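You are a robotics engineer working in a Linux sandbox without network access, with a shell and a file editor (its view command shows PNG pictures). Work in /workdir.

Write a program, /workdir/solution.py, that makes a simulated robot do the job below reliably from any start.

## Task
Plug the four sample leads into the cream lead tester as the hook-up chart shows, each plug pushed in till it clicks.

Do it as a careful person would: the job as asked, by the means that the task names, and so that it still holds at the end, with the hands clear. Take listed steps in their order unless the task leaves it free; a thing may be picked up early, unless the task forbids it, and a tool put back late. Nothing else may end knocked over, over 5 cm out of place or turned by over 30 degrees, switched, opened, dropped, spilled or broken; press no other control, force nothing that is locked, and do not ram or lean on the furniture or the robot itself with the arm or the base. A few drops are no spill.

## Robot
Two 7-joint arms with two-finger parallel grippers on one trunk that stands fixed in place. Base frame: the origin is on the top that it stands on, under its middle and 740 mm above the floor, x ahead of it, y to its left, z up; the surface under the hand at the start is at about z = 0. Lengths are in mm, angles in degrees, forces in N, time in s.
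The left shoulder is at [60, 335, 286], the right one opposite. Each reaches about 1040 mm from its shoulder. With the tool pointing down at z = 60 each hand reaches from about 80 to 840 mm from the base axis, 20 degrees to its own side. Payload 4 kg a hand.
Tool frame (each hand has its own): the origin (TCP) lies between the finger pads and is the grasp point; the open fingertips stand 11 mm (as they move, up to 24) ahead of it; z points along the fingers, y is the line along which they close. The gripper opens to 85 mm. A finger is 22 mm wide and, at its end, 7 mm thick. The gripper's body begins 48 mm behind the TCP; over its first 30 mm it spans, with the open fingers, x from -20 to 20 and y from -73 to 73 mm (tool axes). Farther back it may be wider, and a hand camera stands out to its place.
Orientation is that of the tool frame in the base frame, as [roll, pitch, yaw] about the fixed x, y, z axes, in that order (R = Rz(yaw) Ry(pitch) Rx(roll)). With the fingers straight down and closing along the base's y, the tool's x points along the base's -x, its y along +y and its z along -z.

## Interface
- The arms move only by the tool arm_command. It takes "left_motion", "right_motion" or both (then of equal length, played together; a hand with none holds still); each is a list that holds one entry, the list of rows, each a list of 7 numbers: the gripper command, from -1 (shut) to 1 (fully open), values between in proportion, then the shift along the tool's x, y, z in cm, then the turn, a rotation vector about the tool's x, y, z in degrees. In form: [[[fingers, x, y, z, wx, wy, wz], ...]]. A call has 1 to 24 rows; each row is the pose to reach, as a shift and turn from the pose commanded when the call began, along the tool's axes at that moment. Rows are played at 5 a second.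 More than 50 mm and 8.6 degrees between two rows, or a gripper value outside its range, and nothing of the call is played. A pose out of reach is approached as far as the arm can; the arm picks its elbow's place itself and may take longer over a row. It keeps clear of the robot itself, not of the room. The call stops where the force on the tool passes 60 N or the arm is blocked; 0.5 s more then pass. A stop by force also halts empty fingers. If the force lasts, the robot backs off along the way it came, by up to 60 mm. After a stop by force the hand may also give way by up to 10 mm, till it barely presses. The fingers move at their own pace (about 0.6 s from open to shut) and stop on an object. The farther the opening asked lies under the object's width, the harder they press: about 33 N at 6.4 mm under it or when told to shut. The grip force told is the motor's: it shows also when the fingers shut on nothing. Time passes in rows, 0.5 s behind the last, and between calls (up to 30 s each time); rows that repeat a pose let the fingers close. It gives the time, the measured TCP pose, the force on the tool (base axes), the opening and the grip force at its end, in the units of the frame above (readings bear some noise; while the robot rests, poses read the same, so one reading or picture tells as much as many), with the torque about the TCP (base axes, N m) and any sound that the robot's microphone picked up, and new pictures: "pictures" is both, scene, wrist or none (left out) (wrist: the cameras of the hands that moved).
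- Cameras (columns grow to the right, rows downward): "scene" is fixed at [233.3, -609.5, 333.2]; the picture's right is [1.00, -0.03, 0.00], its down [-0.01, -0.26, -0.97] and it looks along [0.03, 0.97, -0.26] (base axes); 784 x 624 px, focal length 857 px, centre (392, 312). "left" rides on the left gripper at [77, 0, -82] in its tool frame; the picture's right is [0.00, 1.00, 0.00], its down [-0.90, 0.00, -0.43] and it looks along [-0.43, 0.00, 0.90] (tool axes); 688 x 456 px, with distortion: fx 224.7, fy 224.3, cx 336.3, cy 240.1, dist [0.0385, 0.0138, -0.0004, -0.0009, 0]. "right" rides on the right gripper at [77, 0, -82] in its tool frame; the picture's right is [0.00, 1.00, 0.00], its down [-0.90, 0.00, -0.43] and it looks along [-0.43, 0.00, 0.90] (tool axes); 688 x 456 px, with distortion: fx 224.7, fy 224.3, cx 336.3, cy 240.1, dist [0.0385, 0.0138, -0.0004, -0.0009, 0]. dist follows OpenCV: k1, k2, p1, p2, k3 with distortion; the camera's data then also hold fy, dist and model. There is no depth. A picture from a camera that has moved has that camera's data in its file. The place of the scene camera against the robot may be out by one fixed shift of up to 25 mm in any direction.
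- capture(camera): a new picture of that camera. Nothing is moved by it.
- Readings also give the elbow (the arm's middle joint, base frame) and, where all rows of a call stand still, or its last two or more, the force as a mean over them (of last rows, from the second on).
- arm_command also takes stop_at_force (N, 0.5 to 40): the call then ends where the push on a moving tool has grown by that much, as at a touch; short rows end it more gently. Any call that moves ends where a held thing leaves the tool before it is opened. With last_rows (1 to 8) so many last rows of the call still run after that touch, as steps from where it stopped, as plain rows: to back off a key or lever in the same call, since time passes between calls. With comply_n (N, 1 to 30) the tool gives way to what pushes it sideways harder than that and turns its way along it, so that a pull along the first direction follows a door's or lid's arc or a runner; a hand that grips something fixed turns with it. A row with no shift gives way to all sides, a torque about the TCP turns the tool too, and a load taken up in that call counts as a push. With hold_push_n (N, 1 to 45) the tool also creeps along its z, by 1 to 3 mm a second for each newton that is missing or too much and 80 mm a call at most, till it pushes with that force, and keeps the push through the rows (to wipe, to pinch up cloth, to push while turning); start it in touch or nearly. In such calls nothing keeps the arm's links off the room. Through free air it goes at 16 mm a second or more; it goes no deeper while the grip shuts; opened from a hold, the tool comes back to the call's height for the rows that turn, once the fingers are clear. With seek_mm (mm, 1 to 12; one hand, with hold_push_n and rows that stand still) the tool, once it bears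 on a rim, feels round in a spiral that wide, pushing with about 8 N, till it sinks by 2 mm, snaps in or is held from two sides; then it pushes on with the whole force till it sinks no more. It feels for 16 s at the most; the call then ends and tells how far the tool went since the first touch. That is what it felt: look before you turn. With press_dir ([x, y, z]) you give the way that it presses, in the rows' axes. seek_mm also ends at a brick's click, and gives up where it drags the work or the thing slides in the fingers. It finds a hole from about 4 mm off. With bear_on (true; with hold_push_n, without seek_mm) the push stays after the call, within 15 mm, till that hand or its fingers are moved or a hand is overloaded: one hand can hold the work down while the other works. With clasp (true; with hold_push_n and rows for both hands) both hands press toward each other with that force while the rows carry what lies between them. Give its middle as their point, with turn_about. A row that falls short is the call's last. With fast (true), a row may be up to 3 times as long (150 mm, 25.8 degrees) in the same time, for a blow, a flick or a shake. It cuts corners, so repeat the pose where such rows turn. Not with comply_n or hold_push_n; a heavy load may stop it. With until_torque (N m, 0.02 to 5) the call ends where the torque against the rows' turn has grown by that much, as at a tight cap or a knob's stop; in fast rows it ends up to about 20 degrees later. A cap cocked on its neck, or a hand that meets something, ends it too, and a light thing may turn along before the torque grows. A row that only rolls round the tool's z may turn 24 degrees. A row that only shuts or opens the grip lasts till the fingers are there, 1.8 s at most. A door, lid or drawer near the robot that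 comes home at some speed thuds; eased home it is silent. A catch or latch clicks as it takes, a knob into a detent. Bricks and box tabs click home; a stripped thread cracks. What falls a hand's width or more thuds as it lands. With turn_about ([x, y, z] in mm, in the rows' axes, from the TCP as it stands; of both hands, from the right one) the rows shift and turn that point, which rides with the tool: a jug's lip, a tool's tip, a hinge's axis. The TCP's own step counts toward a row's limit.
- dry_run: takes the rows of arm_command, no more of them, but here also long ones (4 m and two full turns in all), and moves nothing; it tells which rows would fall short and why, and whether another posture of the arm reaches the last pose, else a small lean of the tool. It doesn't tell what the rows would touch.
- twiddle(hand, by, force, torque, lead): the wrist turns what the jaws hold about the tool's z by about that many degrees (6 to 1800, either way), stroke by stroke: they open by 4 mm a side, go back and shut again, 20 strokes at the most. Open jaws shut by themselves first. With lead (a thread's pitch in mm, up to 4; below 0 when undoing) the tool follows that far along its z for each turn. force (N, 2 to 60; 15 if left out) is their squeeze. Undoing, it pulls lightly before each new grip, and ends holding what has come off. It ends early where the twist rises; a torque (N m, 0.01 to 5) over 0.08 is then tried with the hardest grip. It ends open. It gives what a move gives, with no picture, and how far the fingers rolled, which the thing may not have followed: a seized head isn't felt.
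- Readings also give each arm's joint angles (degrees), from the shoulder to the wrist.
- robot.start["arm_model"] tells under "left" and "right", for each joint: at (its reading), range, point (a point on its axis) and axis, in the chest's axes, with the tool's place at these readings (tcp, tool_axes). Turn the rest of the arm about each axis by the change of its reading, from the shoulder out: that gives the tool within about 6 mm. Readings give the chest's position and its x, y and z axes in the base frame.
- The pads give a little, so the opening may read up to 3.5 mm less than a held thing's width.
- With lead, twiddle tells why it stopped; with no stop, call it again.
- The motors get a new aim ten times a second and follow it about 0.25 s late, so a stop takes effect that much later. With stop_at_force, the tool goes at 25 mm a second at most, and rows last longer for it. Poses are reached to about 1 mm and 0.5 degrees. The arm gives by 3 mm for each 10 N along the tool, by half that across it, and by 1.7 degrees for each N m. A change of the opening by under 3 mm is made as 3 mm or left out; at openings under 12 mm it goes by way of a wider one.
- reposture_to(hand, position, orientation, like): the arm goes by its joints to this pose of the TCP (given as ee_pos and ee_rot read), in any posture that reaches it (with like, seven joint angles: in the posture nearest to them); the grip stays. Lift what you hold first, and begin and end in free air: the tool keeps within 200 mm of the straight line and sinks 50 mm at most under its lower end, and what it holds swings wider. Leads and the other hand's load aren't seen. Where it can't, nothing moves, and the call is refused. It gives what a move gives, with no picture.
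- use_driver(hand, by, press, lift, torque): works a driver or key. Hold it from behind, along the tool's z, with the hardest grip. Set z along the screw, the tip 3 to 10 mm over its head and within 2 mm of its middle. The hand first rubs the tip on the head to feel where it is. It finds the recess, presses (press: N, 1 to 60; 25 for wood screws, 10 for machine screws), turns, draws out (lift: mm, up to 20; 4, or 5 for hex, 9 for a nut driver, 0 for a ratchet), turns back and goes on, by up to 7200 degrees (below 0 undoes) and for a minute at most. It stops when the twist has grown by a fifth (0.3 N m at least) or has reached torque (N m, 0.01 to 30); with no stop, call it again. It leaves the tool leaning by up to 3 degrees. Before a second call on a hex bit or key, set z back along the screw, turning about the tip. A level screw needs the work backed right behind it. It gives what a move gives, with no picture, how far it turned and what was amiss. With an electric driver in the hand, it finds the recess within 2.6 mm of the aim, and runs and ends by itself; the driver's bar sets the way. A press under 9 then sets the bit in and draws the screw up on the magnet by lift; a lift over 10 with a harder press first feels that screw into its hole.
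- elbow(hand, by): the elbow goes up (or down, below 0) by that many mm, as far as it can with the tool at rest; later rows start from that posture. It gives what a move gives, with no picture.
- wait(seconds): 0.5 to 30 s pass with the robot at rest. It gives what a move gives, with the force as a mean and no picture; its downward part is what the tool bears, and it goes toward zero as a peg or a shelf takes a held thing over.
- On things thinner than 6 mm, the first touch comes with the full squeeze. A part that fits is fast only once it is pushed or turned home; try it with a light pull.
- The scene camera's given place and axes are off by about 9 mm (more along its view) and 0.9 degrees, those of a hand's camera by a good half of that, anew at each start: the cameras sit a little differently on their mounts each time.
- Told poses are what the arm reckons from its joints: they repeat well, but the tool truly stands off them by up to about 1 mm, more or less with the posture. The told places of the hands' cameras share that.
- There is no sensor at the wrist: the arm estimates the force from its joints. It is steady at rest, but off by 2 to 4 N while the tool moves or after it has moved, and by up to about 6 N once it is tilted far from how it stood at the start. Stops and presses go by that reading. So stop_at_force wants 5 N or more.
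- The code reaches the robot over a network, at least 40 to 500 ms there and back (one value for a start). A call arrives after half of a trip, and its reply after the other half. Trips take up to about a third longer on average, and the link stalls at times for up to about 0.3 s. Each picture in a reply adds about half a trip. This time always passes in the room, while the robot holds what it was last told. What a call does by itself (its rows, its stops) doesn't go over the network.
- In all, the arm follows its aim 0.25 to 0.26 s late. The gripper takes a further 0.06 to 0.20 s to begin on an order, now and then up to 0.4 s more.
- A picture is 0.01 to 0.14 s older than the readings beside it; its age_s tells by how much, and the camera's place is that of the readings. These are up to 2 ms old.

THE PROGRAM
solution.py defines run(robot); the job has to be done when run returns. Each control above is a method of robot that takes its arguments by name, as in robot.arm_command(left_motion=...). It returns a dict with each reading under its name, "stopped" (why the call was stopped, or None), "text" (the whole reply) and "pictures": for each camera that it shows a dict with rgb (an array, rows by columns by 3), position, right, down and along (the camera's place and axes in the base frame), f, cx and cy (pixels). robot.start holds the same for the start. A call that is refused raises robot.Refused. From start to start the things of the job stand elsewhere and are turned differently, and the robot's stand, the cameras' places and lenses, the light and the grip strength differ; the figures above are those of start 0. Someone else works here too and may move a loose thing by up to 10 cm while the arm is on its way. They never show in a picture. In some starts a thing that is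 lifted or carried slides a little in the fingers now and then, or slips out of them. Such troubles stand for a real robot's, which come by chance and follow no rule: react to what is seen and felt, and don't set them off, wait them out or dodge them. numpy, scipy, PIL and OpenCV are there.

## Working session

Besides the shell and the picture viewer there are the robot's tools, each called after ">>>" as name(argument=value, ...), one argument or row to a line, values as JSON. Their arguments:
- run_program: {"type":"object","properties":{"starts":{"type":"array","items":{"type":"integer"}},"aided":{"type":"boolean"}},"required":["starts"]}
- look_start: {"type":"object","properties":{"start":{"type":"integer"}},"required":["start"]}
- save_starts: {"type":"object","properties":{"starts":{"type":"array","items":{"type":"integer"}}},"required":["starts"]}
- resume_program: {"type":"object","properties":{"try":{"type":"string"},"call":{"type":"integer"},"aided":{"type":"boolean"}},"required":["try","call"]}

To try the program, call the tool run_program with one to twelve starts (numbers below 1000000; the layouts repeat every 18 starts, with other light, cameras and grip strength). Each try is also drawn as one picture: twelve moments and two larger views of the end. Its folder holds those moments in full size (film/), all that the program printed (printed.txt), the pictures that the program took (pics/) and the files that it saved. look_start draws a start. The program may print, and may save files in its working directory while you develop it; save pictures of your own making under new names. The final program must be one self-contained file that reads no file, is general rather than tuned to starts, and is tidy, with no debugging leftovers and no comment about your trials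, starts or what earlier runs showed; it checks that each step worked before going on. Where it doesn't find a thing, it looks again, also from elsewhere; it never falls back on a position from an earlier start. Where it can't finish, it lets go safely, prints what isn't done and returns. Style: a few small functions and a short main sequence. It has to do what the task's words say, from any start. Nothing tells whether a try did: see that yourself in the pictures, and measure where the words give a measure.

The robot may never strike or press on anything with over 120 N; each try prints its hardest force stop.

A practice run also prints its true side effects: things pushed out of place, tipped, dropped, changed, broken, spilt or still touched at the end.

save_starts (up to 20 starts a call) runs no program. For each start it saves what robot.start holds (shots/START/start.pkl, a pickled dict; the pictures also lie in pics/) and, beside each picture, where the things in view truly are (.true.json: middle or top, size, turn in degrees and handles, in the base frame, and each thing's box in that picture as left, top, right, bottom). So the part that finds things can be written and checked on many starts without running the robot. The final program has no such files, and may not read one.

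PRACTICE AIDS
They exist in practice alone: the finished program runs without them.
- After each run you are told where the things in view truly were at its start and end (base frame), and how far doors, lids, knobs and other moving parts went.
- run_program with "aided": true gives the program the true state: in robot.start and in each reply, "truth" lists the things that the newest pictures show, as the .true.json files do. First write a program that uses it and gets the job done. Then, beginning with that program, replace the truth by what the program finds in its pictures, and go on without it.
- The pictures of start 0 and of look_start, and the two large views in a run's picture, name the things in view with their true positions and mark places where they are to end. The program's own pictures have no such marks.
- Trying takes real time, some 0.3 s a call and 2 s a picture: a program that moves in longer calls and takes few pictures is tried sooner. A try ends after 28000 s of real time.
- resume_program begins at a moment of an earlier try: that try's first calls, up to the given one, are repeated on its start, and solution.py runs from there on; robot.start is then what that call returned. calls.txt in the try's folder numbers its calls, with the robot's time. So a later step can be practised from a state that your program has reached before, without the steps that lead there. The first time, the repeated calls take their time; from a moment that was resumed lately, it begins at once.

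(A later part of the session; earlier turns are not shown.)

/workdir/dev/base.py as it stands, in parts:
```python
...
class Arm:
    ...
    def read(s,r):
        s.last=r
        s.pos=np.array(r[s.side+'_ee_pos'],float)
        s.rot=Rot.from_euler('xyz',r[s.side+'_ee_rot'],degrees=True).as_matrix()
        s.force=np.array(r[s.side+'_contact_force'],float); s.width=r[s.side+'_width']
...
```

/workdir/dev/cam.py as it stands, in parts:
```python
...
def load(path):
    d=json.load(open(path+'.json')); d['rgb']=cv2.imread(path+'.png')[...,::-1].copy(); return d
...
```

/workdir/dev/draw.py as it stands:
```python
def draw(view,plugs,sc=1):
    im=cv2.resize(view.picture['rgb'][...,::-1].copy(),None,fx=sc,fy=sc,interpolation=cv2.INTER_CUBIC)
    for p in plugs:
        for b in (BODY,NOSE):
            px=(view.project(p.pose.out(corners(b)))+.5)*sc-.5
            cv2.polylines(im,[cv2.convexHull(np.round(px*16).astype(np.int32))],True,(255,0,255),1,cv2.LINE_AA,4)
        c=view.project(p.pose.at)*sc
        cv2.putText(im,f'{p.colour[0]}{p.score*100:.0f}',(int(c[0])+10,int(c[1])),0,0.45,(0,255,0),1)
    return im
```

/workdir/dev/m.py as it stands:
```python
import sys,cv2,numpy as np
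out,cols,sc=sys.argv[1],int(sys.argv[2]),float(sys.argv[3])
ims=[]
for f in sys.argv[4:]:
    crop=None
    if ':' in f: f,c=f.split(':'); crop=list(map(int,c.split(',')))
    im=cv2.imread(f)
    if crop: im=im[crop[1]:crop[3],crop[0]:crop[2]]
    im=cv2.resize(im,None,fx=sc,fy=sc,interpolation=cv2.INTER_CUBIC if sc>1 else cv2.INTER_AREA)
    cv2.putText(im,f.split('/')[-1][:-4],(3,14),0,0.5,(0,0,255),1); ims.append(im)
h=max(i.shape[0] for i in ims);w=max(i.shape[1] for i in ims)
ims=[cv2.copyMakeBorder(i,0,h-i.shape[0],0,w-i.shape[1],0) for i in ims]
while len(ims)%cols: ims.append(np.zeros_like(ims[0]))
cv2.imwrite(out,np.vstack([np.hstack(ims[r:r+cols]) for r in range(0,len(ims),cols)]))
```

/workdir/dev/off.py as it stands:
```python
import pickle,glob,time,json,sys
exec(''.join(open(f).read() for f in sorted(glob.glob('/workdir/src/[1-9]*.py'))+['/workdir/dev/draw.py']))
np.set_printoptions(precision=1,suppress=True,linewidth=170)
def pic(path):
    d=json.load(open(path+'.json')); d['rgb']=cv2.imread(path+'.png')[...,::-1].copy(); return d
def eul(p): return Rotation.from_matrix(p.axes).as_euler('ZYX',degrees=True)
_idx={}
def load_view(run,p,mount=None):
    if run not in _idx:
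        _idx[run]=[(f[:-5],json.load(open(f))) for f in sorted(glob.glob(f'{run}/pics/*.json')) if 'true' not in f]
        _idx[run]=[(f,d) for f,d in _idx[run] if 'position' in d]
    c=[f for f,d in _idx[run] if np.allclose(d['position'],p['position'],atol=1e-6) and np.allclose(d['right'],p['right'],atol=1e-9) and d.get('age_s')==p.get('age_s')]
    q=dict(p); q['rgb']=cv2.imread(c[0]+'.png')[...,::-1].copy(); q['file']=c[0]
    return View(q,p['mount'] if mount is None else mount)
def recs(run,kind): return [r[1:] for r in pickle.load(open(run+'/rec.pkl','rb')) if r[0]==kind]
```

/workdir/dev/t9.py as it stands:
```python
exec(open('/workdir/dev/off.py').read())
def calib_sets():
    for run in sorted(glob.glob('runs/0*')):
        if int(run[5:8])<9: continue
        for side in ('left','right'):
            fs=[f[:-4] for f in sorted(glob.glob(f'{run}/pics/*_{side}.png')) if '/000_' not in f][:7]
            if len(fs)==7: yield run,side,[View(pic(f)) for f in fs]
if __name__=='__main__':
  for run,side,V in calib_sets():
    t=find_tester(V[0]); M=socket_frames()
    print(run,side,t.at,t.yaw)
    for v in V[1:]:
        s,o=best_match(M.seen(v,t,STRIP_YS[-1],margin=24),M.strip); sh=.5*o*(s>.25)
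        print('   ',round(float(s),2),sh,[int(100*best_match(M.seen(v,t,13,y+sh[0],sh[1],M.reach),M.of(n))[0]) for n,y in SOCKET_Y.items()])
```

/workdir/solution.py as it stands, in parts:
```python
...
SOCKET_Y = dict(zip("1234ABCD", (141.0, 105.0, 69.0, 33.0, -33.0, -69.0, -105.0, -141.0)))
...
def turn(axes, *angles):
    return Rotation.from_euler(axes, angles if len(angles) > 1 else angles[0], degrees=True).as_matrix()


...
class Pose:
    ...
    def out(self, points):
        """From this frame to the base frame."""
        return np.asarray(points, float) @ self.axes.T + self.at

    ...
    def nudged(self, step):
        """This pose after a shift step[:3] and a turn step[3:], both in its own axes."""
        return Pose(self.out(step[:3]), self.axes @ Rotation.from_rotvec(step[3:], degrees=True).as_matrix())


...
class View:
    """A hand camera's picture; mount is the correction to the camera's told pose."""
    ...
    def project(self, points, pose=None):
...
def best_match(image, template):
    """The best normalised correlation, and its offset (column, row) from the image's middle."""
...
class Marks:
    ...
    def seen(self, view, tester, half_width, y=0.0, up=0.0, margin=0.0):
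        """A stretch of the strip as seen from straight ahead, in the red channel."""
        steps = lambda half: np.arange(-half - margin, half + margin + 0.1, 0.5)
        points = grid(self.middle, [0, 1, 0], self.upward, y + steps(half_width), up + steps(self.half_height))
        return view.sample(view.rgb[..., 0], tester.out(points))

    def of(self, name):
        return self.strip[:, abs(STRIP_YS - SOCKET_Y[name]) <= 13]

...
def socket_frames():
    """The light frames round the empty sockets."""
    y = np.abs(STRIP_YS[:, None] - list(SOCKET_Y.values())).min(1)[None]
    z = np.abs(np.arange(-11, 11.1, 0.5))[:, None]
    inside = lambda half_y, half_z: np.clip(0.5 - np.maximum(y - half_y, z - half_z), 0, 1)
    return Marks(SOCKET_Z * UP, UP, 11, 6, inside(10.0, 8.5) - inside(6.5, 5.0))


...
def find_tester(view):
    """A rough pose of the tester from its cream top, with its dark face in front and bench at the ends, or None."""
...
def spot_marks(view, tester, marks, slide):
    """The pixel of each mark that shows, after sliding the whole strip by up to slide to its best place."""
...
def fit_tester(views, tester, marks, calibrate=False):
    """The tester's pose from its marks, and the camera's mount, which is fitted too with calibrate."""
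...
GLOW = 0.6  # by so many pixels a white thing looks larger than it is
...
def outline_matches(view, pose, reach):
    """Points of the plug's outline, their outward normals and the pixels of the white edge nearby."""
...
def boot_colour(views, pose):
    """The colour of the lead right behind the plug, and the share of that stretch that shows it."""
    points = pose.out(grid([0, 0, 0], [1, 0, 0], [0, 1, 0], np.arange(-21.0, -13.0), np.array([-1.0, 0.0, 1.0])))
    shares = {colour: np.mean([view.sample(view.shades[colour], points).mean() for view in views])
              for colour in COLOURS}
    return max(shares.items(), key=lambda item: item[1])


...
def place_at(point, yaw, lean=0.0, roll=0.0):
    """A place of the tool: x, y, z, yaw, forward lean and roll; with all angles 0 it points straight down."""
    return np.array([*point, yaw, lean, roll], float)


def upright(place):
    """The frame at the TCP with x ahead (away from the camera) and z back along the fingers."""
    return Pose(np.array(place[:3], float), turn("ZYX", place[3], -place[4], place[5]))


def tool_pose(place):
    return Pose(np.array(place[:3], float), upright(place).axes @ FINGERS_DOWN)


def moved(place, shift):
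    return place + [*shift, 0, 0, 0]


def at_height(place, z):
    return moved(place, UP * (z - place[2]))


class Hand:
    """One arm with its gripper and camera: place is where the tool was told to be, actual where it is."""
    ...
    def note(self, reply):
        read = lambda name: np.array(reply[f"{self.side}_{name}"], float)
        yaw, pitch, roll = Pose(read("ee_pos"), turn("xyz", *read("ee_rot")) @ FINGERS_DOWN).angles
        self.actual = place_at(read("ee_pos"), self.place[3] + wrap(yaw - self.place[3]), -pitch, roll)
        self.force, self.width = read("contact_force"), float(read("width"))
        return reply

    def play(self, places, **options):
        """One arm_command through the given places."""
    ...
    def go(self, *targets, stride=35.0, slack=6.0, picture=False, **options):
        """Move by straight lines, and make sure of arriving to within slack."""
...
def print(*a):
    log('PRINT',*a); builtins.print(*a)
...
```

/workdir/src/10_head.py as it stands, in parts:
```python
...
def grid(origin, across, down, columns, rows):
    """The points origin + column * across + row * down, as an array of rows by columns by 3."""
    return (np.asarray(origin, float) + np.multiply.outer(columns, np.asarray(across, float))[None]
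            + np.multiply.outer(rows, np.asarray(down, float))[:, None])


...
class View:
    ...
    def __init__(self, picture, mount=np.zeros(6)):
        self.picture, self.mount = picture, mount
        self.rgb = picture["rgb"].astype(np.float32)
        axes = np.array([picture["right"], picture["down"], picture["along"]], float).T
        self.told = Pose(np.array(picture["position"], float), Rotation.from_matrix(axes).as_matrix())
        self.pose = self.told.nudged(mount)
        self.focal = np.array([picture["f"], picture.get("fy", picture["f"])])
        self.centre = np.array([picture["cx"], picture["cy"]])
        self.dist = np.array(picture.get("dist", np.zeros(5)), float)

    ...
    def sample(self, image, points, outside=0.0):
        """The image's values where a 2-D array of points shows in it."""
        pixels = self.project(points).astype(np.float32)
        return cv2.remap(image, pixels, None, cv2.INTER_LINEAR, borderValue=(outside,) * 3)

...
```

View /workdir/v/a.png

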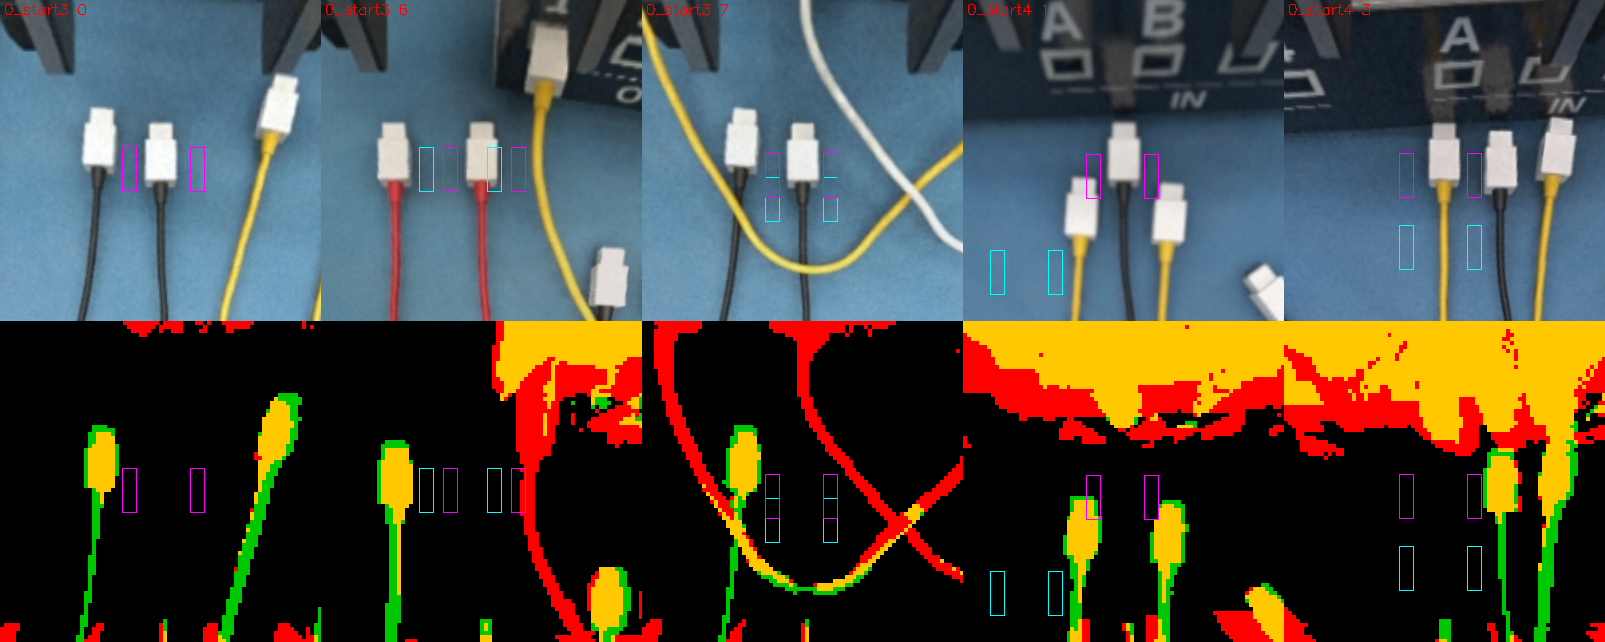

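```bash
cd /workdir && sed -i 's/self.centre = np.array(\[picture\["cx"\], picture\["cy"\]\])/self.centre = np.array([picture["cx"], picture["cy"]]) - 0.5  # counted from the first pixel'"'"'s middle/' src/10_head.py && grep -n "self.centre =" src/10_head.py && cat > dev/e6.py <<'E'

np.set_printoptions(precision=1,suppress=True,linewidth=220)
def run(robot):
    h=Hand(robot,'right'); h.opening=27
    print(h.actual,h.width,h.force)
    p=h.place.copy()
    for z in (50,42,38,35,32,29,27,25.7,24.7):
        r=h.play([at_height(p,z)]*3,pictures='both' if z in(35,25.7) else 'none')
        print(z,h.actual,h.width,h.force,r['stopped'])
    h.play([at_height(p,60),at_height(p,100),at_height(p,100)])
    for k in range(2):
        try: h.go(at_height(p,38.4),at_height(p,38.4),at_height(p,25.7),at_height(p,25.7),stride=8,stop_at_force=10)
        except Trouble as e: print(str(e)[:80])
        print(h.actual,h.force)
        h.play([at_height(p,60),at_height(p,100),at_height(p,100)])
E
cat src/*.py dev/e6.py > solution.py
```

```text
102:        self.centre = np.array([picture["cx"], picture["cy"]]) - 0.5  # counted from the first pixel's middle
```

>>> resume_program(
  try="010_start3",
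  call=29,
  aided=true,
)

```text
start 3: the program ran to its end; ended at 97 s after 14 calls; force stops 0; side effects: none; picture: runs/011_start3/film.png
truly, at the start (base frame, mm): red sample lead middle [290.0, 186.0, 3.0]; red lead plug middle [380.0, 223.0, 6.0], turned -81.0 degrees; red lead plug middle [387.0, 179.0, 6.0], turned -81.0 degrees; black sample lead middle [241.0, 82.0, 3.0]; black lead plug middle [335.0, 106.0, 6.0], turned -85.0 degrees; black lead plug middle [333.0, 75.0, 6.0], turned -80.0 degrees; yellow sample lead middle [274.0, 3.0, 3.0]; yellow lead plug middle [366.0, 21.0, 6.0], turned -94.0 degrees; yellow lead plug middle [370.0, -23.0, 6.0], turned -93.0 degrees; white sample lead middle [255.0, -87.0, 3.0]; white lead plug middle [351.0, -85.0, 6.0], turned -102.0 degrees; white lead plug middle [342.0, -128.0, 6.0], turned -102.0 degrees; cream lead tester middle [471.0, 16.0, 40.0], turned -90.0 degrees; green terminal block middle [383.0, -285.0, 20.0], turned -90.0 degrees; orange fuse carrier middle [335.0, -285.0, 20.0], turned -90.0 degrees; hook-up chart middle [648.0, 73.0, 140.0], turned -93.0 degrees
truly, at the end (base frame, mm): red sample lead middle [290.0, 186.0, 3.0]; red lead plug middle [380.0, 223.0, 6.0], turned -81.0 degrees; red lead plug middle [387.0, 179.0, 6.0], turned -81.0 degrees; black sample lead middle [240.0, 82.0, 3.0]; black lead plug middle [335.0, 105.0, 6.0], turned -87.0 degrees; black lead plug middle [333.0, 75.0, 6.0], turned -80.0 degrees; yellow sample lead middle [274.0, 3.0, 3.0]; yellow lead plug middle [366.0, 21.0, 6.0], turned -94.0 degrees; yellow lead plug middle [370.0, -23.0, 6.0], turned -93.0 degrees; white sample lead middle [255.0, -87.0, 3.0];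 white lead plug middle [351.0, -85.0, 6.0], turned -102.0 degrees; white lead plug middle [342.0, -128.0, 6.0], turned -102.0 degrees; cream lead tester middle [471.0, 16.0, 40.0], turned -90.0 degrees; hook-up chart middle [648.0, 73.0, 140.0], turned -93.0 degrees; orange fuse carrier middle [335.0, -285.0, 20.0], turned -90.0 degrees; yellow lamp board middle [287.0, -285.0, 24.0], turned -90.0 degrees
[327.6  72.8  99.5   9.1  -0.   -0.1] 27.2 [-1.  -0.5  0.9]
50 [327.8  73.1  50.7   9.1  -0.   -0.1] 27.2 [-1.9  1.2  0.8] None
42 [327.8  73.4  42.4   9.2  -0.   -0.1] 27.2 [-2.   1.2  1.1] None
38 [327.7  73.6  38.7   9.1  -0.   -0.1] 27.2 [-1.4  1.2  0.4] None
35 [327.7  73.4  35.5   9.1  -0.   -0.1] 27.2 [-1.   0.9 -0.1] None
32 [328.   73.8  32.3   9.1  -0.   -0.1] 27.2 [-0.9  0.6 -0.1] None
29 [328.   73.2  30.2   9.1   0.1  -0. ] 27.2 [0.  0.9 2.3] None
27 [328.2  73.9  30.1   9.2   0.1   0.2] 27.2 [-1.   0.5  6.5] None
25.7 [328.1  73.8  29.9   9.2   0.3   0.3] 27.6 [-0.6  0.9  8. ] None
24.7 [328.2  73.9  29.9   9.3   0.2   0.4] 27.2 [-1.9 -0.2 10.5] None
the right hand did not get to its place (stopped in row 13 (right hand): the for
[327.4  73.7  30.6   9.2  -0.   -0.1] [-1.3 -1.5  0.9]
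the right hand did not get to its place (stopped in row 12 (right hand): the for
[327.1  73.4  30.6   9.2  -0.   -0.1] [-1.   0.1  0.4]
```

```bash
cd /workdir && ls runs/011_start3/pics; f=$(ls runs/011_start3/pics/*_right.png | tail -1); g=$(ls runs/011_start3/pics/*_scene.png | tail -1); python3 dev/m.py v/a.png 2 3 $f:220,170,460,370 $g:380,260,620,460
```

```text
046_right.json
046_right.png
046_scene.json
046_scene.png
050_right.json
050_right.png
050_scene.json
050_scene.png
```

View /workdir/v/a.png

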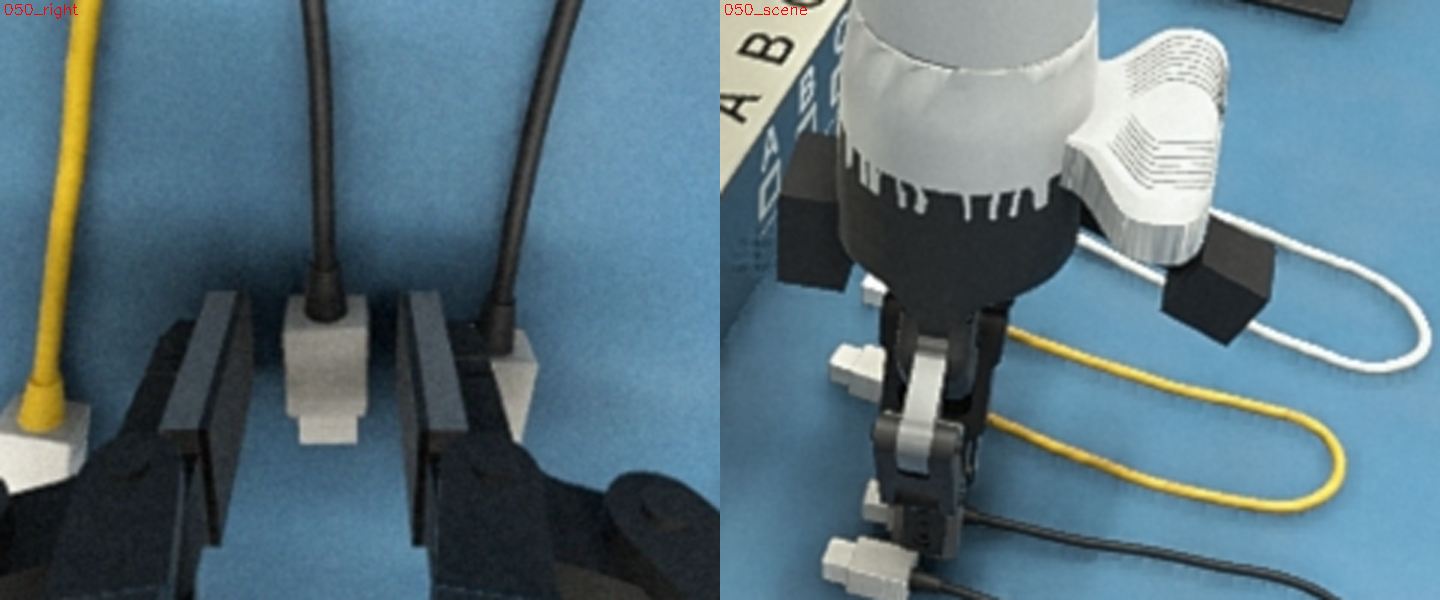

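```bash
cd /workdir && cat > dev/e6.py <<'E'

np.set_printoptions(precision=1,suppress=True,linewidth=220)
def run(robot):
    h=Hand(robot,'right')
    for yaw,op in ((0,24),(-90,24),(-90,15)):
        h.opening=op
        h.go(at_height(h.place,150),place_at([250,-150,170],yaw),slack=60)
        r=h.play([h.place]*2,pictures='scene')
        print(h.actual,h.width)
E
cat src/*.py dev/e6.py > solution.py
cat > dev/t12.py <<'E'
__name__='x'
exec(open('/workdir/dev/t9.py').read())
MOUNT={}
for run,side,V in calib_sets():
    try: MOUNT[run,side]=fit_tester(V[1:],find_tester(V[0]),socket_frames(),True)[1]
    except Trouble: pass
pickle.dump(MOUNT,open('dev/mounts.pkl','wb'))
E
python3 dev/t12.py
cat > dev/t13.py <<'E'
exec(open('/workdir/dev/off.py').read())
MOUNT=pickle.load(open('dev/mounts.pkl','rb'))
def free_fit(views,guess):
    step=np.zeros(6)
    for reach in (4,2,2):
        M=[outline_matches(v,guess.nudged(step),reach) for v in views]
        def mis(x):
            p=guess.nudged(x); e=np.concatenate([((v.project(p.out(a))-c)*b).sum(1)+GLOW for v,(a,b,c) in zip(views,M)])
            return np.r_[e/(1+(e/.6)**2)**.25,x/[9,9,9,30,30,30]]
        step=least_squares(mis,step).x
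    return guess.nudged(step)
for run in ('runs/009_start0','runs/010_start3','runs/010_start4'):
    for vs,pp,col,te in recs(run,'grasp'):
        V=[load_view(run,p) for p in vs]; side=V[0].picture['file'].split('_')[-1]
        V=[View(v.picture,MOUNT[run,side]) for v in V]
        p=free_fit(V,Pose(*pp)); print(run[-6:],side,col,p.at,p.angles,'| was',pp[0][2].round(1))
E
python3 dev/t13.py
```

```text
start0 right black [290.  127.4   7.8] [-9.2  0.6  5.4] | was 6.0
start0 right black [294.5 147.9   7.9] [52.3  2.6  5.2] | was 6.0
start0 left yellow [260.   74.1   6.7] [-1.   1.9 -4.5] | was 6.0
start0 right yellow [268.7  39.2   7.8] [-59.2   2.7  -4.7] | was 6.0
start0 left white [227.   -9.3   7.4] [9.2 2.3 4.5] | was 6.0
start0 right white [250.7 -40.9   7.1] [-56.    2.8   5.2] | was 6.0
start0 left white [299.7 120.7   9.3] [39.3 16.5 -4. ] | was 9.2
start0 left red [307.2 248.8   7.1] [-19.8   1.6  -0.7] | was 6.0
start0 right red [327.2 283.9   7.9] [29.1  2.2  0.4] | was 6.0
start3 right black [332.3  76.2   6.6] [ 9.  -0.   1.2] | was 6.0
start3 right black [332.4  76.2   6.8] [ 9.2  1.  -0.3] | was 6.0
start3 left yellow [366.5  21.1   7.4] [-4.1  3.1  0.2] | was 6.0
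start3 right yellow [359.1   5.3   7.3] [-44.2   3.2  -1.4] | was 6.0
start3 left white [351.9 -84.7   7.1] [-12.3   2.6  -0.5] | was 6.0
start3 right white [332.8 -74.2   6.6] [-61.8   0.5  -4.9] | was 6.0
start3 left red [387.3 179.8   7.6] [9.3 2.4 1.6] | was 6.0
start3 right black [332.3  76.3   7.1] [9.1 1.7 1.7] | was 6.0
start3 left red [387.4 179.8   7.8] [9.1 2.5 1.3] | was 6.0
start4 right black [262.2  28.4   8.5] [-0.8  4.2  5.5] | was 8.3
start4 right black [322.4 -74.7   8.6] [-3.5  4.2  4. ] | was 8.5
start4 left red [259.8 131.2   6.4] [-4.1  0.3 -3.4] | was 6.0
start4 left yellow [329.  -45.4   7. ] [-4.4 -0.4 -1.2] | was 6.0
start4 left red [311.8  88.    8.7] [11.2 11.6 -1.3] | was 8.4
start4 right red [282.6 178.8   7.5] [42.7  3.9  5.6] | was 6.0
```

>>> resume_program(
  try="010_start3",
  call=29,
)

```text
start 3: the program ran to its end; ended at 84 s after 6 calls; force stops 0; side effects: none; picture: runs/012_start3/film.png
truly, at the start (base frame, mm): red sample lead middle [290.0, 186.0, 3.0]; red lead plug middle [380.0, 223.0, 6.0], turned -81.0 degrees; red lead plug middle [387.0, 179.0, 6.0], turned -81.0 degrees; black sample lead middle [241.0, 82.0, 3.0]; black lead plug middle [335.0, 106.0, 6.0], turned -85.0 degrees; black lead plug middle [333.0, 75.0, 6.0], turned -80.0 degrees; yellow sample lead middle [274.0, 3.0, 3.0]; yellow lead plug middle [366.0, 21.0, 6.0], turned -94.0 degrees; yellow lead plug middle [370.0, -23.0, 6.0], turned -93.0 degrees; white sample lead middle [255.0, -87.0, 3.0]; white lead plug middle [351.0, -85.0, 6.0], turned -102.0 degrees; white lead plug middle [342.0, -128.0, 6.0], turned -102.0 degrees; cream lead tester middle [471.0, 16.0, 40.0], turned -90.0 degrees; green terminal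 block middle [383.0, -285.0, 20.0], turned -90.0 degrees; orange fuse carrier middle [335.0, -285.0, 20.0], turned -90.0 degrees; hook-up chart middle [648.0, 73.0, 140.0], turned -93.0 degrees
truly, at the end (base frame, mm): red sample lead middle [290.0, 186.0, 3.0]; red lead plug middle [380.0, 223.0, 6.0], turned -81.0 degrees; red lead plug middle [387.0, 179.0, 6.0], turned -81.0 degrees; black sample lead middle [241.0, 82.0, 3.0]; black lead plug middle [335.0, 106.0, 6.0], turned -85.0 degrees; black lead plug middle [333.0, 75.0, 6.0], turned -80.0 degrees; yellow sample lead middle [274.0, 3.0, 3.0]; yellow lead plug middle [366.0, 21.0, 6.0], turned -94.0 degrees; yellow lead plug middle [370.0, -23.0, 6.0], turned -93.0 degrees; white sample lead middle [255.0, -87.0, 3.0]; white lead plug middle [351.0, -85.0, 6.0], turned -102.0 degrees; white lead plug middle [342.0, -128.0, 6.0], turned -102.0 degrees; yellow lamp board middle [287.0, -285.0, 24.0], turned -90.0 degrees; orange fuse carrier middle [335.0, -285.0, 20.0], turned -90.0 degrees; black buzzer board middle [287.0, -335.0, 21.0], turned -90.0 degrees; green terminal block middle [383.0, -285.0, 20.0], turned -90.0 degrees
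[ 250.3 -149.2  169.9    0.3   -0.1    0.1] 24.4
[ 250.5 -150.2  170.   -89.7   -0.1   -0.1] 24.4
[ 250.4 -150.3  169.9  -89.7   -0.1   -0.1] 15.2
```

```bash
cd /workdir && cat > dev/t14.py <<'E'
exec(open('/workdir/dev/off.py').read())
fs=sorted(glob.glob('runs/012_start3/pics/*_scene.png')); ims=[]
for f in fs[-3:]:
    v=View(pic(f[:-4])); xs=np.arange(-130,130,.5); zs=np.arange(130,-45,-.5)
    im=v.sample(v.rgb,grid([250.4,-150,170],[1,0,0],[0,0,1],xs,zs))[...,::-1]
    im=(255*(im/255)**.6).astype(np.uint8).copy()
    for k in range(-120,130,20): cv2.line(im,(int(260+2*k),0),(int(260+2*k),349),(0,0,255) if k else (0,255,0),1) if abs(k)<=80 else 0
    for z in range(-40,130,20): cv2.line(im,(0,260-2*z),(40,260-2*z),(0,0,255),1); cv2.putText(im,str(z),(42,264-2*z),0,.4,(0,0,255))
    ims.append(im)
cv2.imwrite('v/a.png',np.hstack(ims))
E
python3 dev/t14.py
```

```text
(no output)
```

View /workdir/v/a.png

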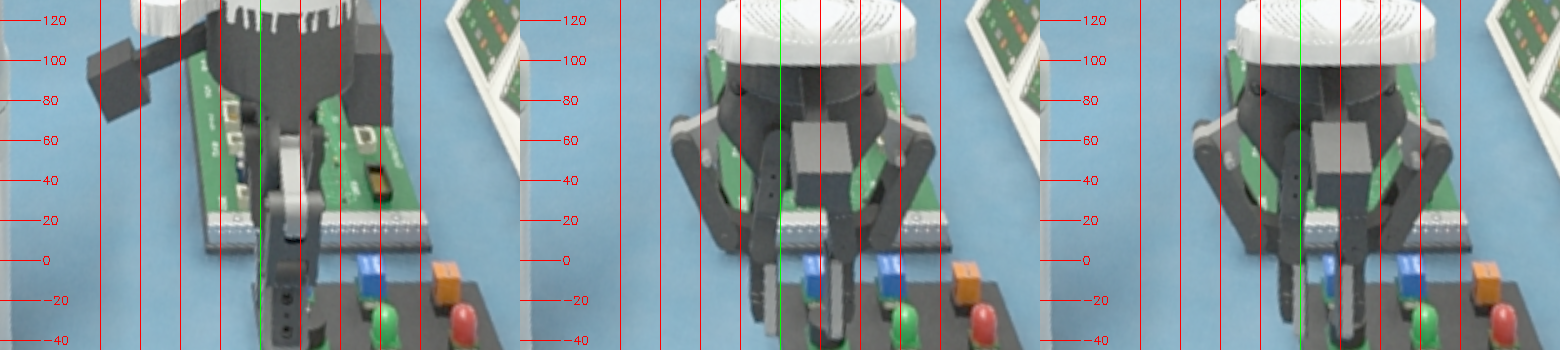

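```bash
cd /workdir && cat > dev/e6.py <<'E'

np.set_printoptions(precision=1,suppress=True,linewidth=220)
def short(r): return [l for l in r['text'].split('\n') if not l.startswith(('left_','right_','chest','stops so'))]
def run(robot):
    h=Hand(robot,'right'); h.opening=0; L=Hand(robot,'left'); L.opening=0
    print(h.actual,h.width,L.actual,L.force)
    ax=turn('z',-1.2)[:,0]
    h.go(moved(h.place,14*ax),stride=10)
    r=h.play([h.place]*5,hold_push_n=35,seek_mm=5,press_dir=(ax@tool_pose(h.place).axes).tolist(),pictures='wrist')
    print(short(r),h.actual,h.force,r['left_contact_force'])
    print([(x['centre'],x['tilt']) for x in (r['truth']['things'] if isinstance(r['truth'],dict) else r['truth']) if 'black lead' in x['name'] or 'tester' in x['name']])
    h.place=h.actual; r=h.play([h.place]*2); print(h.actual,h.force)
    L.note(r); p=L.actual.copy(); L.place=p
    L.play([moved(p,[0,2,12])]*3); print(L.actual,L.force)
    L.place=L.actual; top=L.actual.copy()
    r=L.play([moved(top,[0,0,-z]) for z in (5,10,15,20)],stop_at_force=8); print(short(r),L.actual,L.force)
    for k in range(4):
        L.play([moved(L.place,[0,0,-min(0.17*(40-L.force[2]),5)])]*2); print(L.place[2],L.actual,L.force)
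    r=h.play([h.place]*3); print(r['left_contact_force'])
    r=robot.wait(seconds=10); print(r['left_contact_force'])
E
cat src/*.py dev/e6.py > solution.py; sed -n '33,44p' runs/010_start4/calls.txt | tr '\n' ';'
cat > dev/t15.py <<'E'
exec(open('/workdir/dev/off.py').read())
ims=[]
for run in sys.argv[1:]:
    for p,act,held,te,name,w in recs(run,'aim'):
        v=load_view(run,p); U=upright(act); P=Pose(U.out(held[0]),U.axes); T=Pose(*te)
        im=v.picture['rgb'][200:350,270:400,::-1]; im=cv2.resize(im,None,fx=2,fy=2,interpolation=cv2.INTER_CUBIC)
        cv2.putText(im,run[-1]+' '+name,(3,14),0,.5,(0,0,255)); ims.append(im)
        M=socket_frames(); print(run[-1],name,boot_colour([v],P),''.join(spot_marks(v,T,M)),round(float(best_match(M.seen(v,T,13,SOCKET_Y[name],M.reach),M.of(name))[0]),2))
n=6
while len(ims)%n: ims.append(ims[0]*0)
cv2.imwrite('v/a.png',np.vstack([np.hstack(ims[r:r+n]) for r in range(0,len(ims),n)]))
E
python3 dev/t15.py runs/009_start0 runs/010_start3 runs/010_start4
```

```text
33 88.9 s arm_command;34 92.5 s arm_command;35 98.1 s arm_command;36 100.8 s arm_command;37 102.5 s arm_command;38 103.7 s arm_command;39 105.1 s arm_command;40 106.6 s arm_command;41 108.1 s arm_command;42 109.6 s arm_command;43 110.8 s arm_command;44 112.5 s arm_command;0 B ('black', np.float32(0.9414993)) 234B 0.87
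0 4 ('black', np.float32(0.8703781)) 14CD 0.88
0 1 ('yellow', np.float32(1.0)) 1A 0.81
0 A ('yellow', np.float32(1.0)) 23AD 0.89
0 3 ('white', np.float32(1.0))  0.0
0 D ('white', np.float32(0.99692965)) D 0.89
0 3 ('white', np.float32(0.9972498)) 3 0.83
0 2 ('red', np.float32(1.0)) 2 0.85
0 C ('red', np.float32(0.9970314)) C 0.87
3 1 ('yellow', np.float32(0.99202377)) 14A 0.8
3 A ('yellow', np.float32(0.9978633)) 23AD 0.76
3 3 ('white', np.float32(0.9409458)) 3BC 0.87
3 D ('white', np.float32(0.99242496)) 4D 0.75
3 B ('black', np.float32(0.9564087)) 4B 0.81
4 B ('black', np.float32(1.0)) 34B 0.76
4 2 ('red', np.float32(0.9829216)) 2A 0.82
4 C ('red', np.float32(1.0)) 4A 0.67
```

>>> resume_program(
  try="010_start4",
  call=38,
  aided=true,
)

```text
start 4: the program ran to its end; ended at 138 s after 11 calls; force stops 0; side effects: lead tester is still touched; black sample lead b is still touched; picture: runs/013_start4/film.png
truly, at the start (base frame, mm): red sample lead middle [167.0, 160.0, 3.0]; red lead plug middle [263.0, 175.0, 6.0], turned -94.0 degrees; red lead plug middle [259.0, 131.0, 6.0], turned -94.0 degrees; black sample lead middle [169.0, 53.0, 3.0]; black lead plug middle [263.0, 73.0, 6.0], turned -91.0 degrees; black lead plug middle [262.0, 29.0, 6.0], turned -91.0 degrees; yellow sample lead middle [200.0, -61.0, 3.0]; yellow lead plug middle [296.0, -51.0, 6.0], turned -97.0 degrees; yellow lead plug middle [291.0, -95.0, 6.0], turned -97.0 degrees; white sample lead middle [183.0, -219.0, 3.0]; white lead plug middle [248.0, -148.0, 6.0], turned -56.0 degrees; white lead plug middle [273.0, -184.0, 6.0], turned -56.0 degrees; hook-up chart middle [538.0, 33.0, 140.0], turned -93.0 degrees; cream lead tester middle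 [393.0, -20.0, 40.0], turned -91.0 degrees; brown wire reel middle [570.0, 354.0, 25.0], turned -90.0 degrees; green terminal block middle [333.0, -335.0, 20.0], turned -90.0 degrees
truly, at the end (base frame, mm): red sample lead middle [167.0, 160.0, 3.0]; red lead plug middle [263.0, 175.0, 6.0], turned -94.0 degrees; red lead plug middle [259.0, 131.0, 6.0], turned -94.0 degrees; black sample lead middle [230.0, -50.0, 17.0]; black lead plug middle [268.0, 66.0, 6.0], turned -33.0 degrees; black lead plug middle [340.0, -90.0, 45.0], turned -91.0 degrees; yellow sample lead middle [200.0, -61.0, 3.0]; yellow lead plug middle [296.0, -51.0, 6.0], turned -97.0 degrees; yellow lead plug middle [291.0, -95.0, 6.0], turned -97.0 degrees; white sample lead middle [183.0, -219.0, 3.0]; white lead plug middle [248.0, -148.0, 6.0], turned -56.0 degrees; white lead plug middle [273.0, -184.0, 6.0], turned -56.0 degrees; cream lead tester middle [396.0, -21.0, 40.0], turned -90.0 degrees; hook-up chart middle [538.0, 33.0, 140.0], turned -93.0 degrees; green terminal block middle [333.0, -335.0, 20.0], turned -90.0 degrees; orange fuse carrier middle [285.0, -335.0, 20.0], turned -90.0 degrees
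[305.4 -88.6  64.4  -1.3   0.3  -0.2] 15.2 [413.8  15.  102.1  -1.1  -0.  -36. ] [-4.3  9.2 42.3]
['clock: 118.2', "right joints allow a turn about the tool's z of: [360.0, -100.0]", 'the right tool went since the first touch: [13.9, -2.2, 2.3]', 'heard: snap', 'stopped in row 5 (right hand): it sank and bears again, or is held from two sides; the commanded pose is now the measured one'] [337.3 -90.4  67.7  -0.5  -6.1   1.5] [ 1.  -0.1 -3.1] [-2.8, 6.6, 38.1]
[([268.0, 66.0, 6.0], 90), ([340.0, -89.0, 45.0], 88), ([396.0, -21.0, 40.0], 0)]
[337.3 -90.4  67.7  -0.5  -6.    1.5] [ 2.3 -0.3 -3.3]
[415.7  14.4 102.   -0.9   0.2 -35.7] [ 2.1 -2.8 11.2]
['clock: 121.8', "left joints allow a turn about the tool's z of: [80.0, -360.0]", "stopped in row 2 (left hand): the force on the tool changed by as much as was asked; the commanded pose now lies on the row's line, as far along as the tool got"] [415.4  14.5 102.   -1.    0.2 -35.8] [ 0.4 -0.2  0.1]
97.0 [415.7  14.6 101.9  -1.    0.3 -36. ] [-1.2  2.3 11.3]
92.121 [415.8  14.7 101.9  -1.    0.2 -36.2] [-3.   4.9 23.1]
89.24799999999999 [415.8  14.7 101.8  -1.1   0.1 -36.4] [-4.1  6.5 30.4]
87.61599999999999 [415.8  14.7 101.8  -1.1   0.1 -36.5] [-4.3  7.  32.9]
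[-4.4, 7.2, 33.1]
[-4.2, 7.0, 32.9]
```

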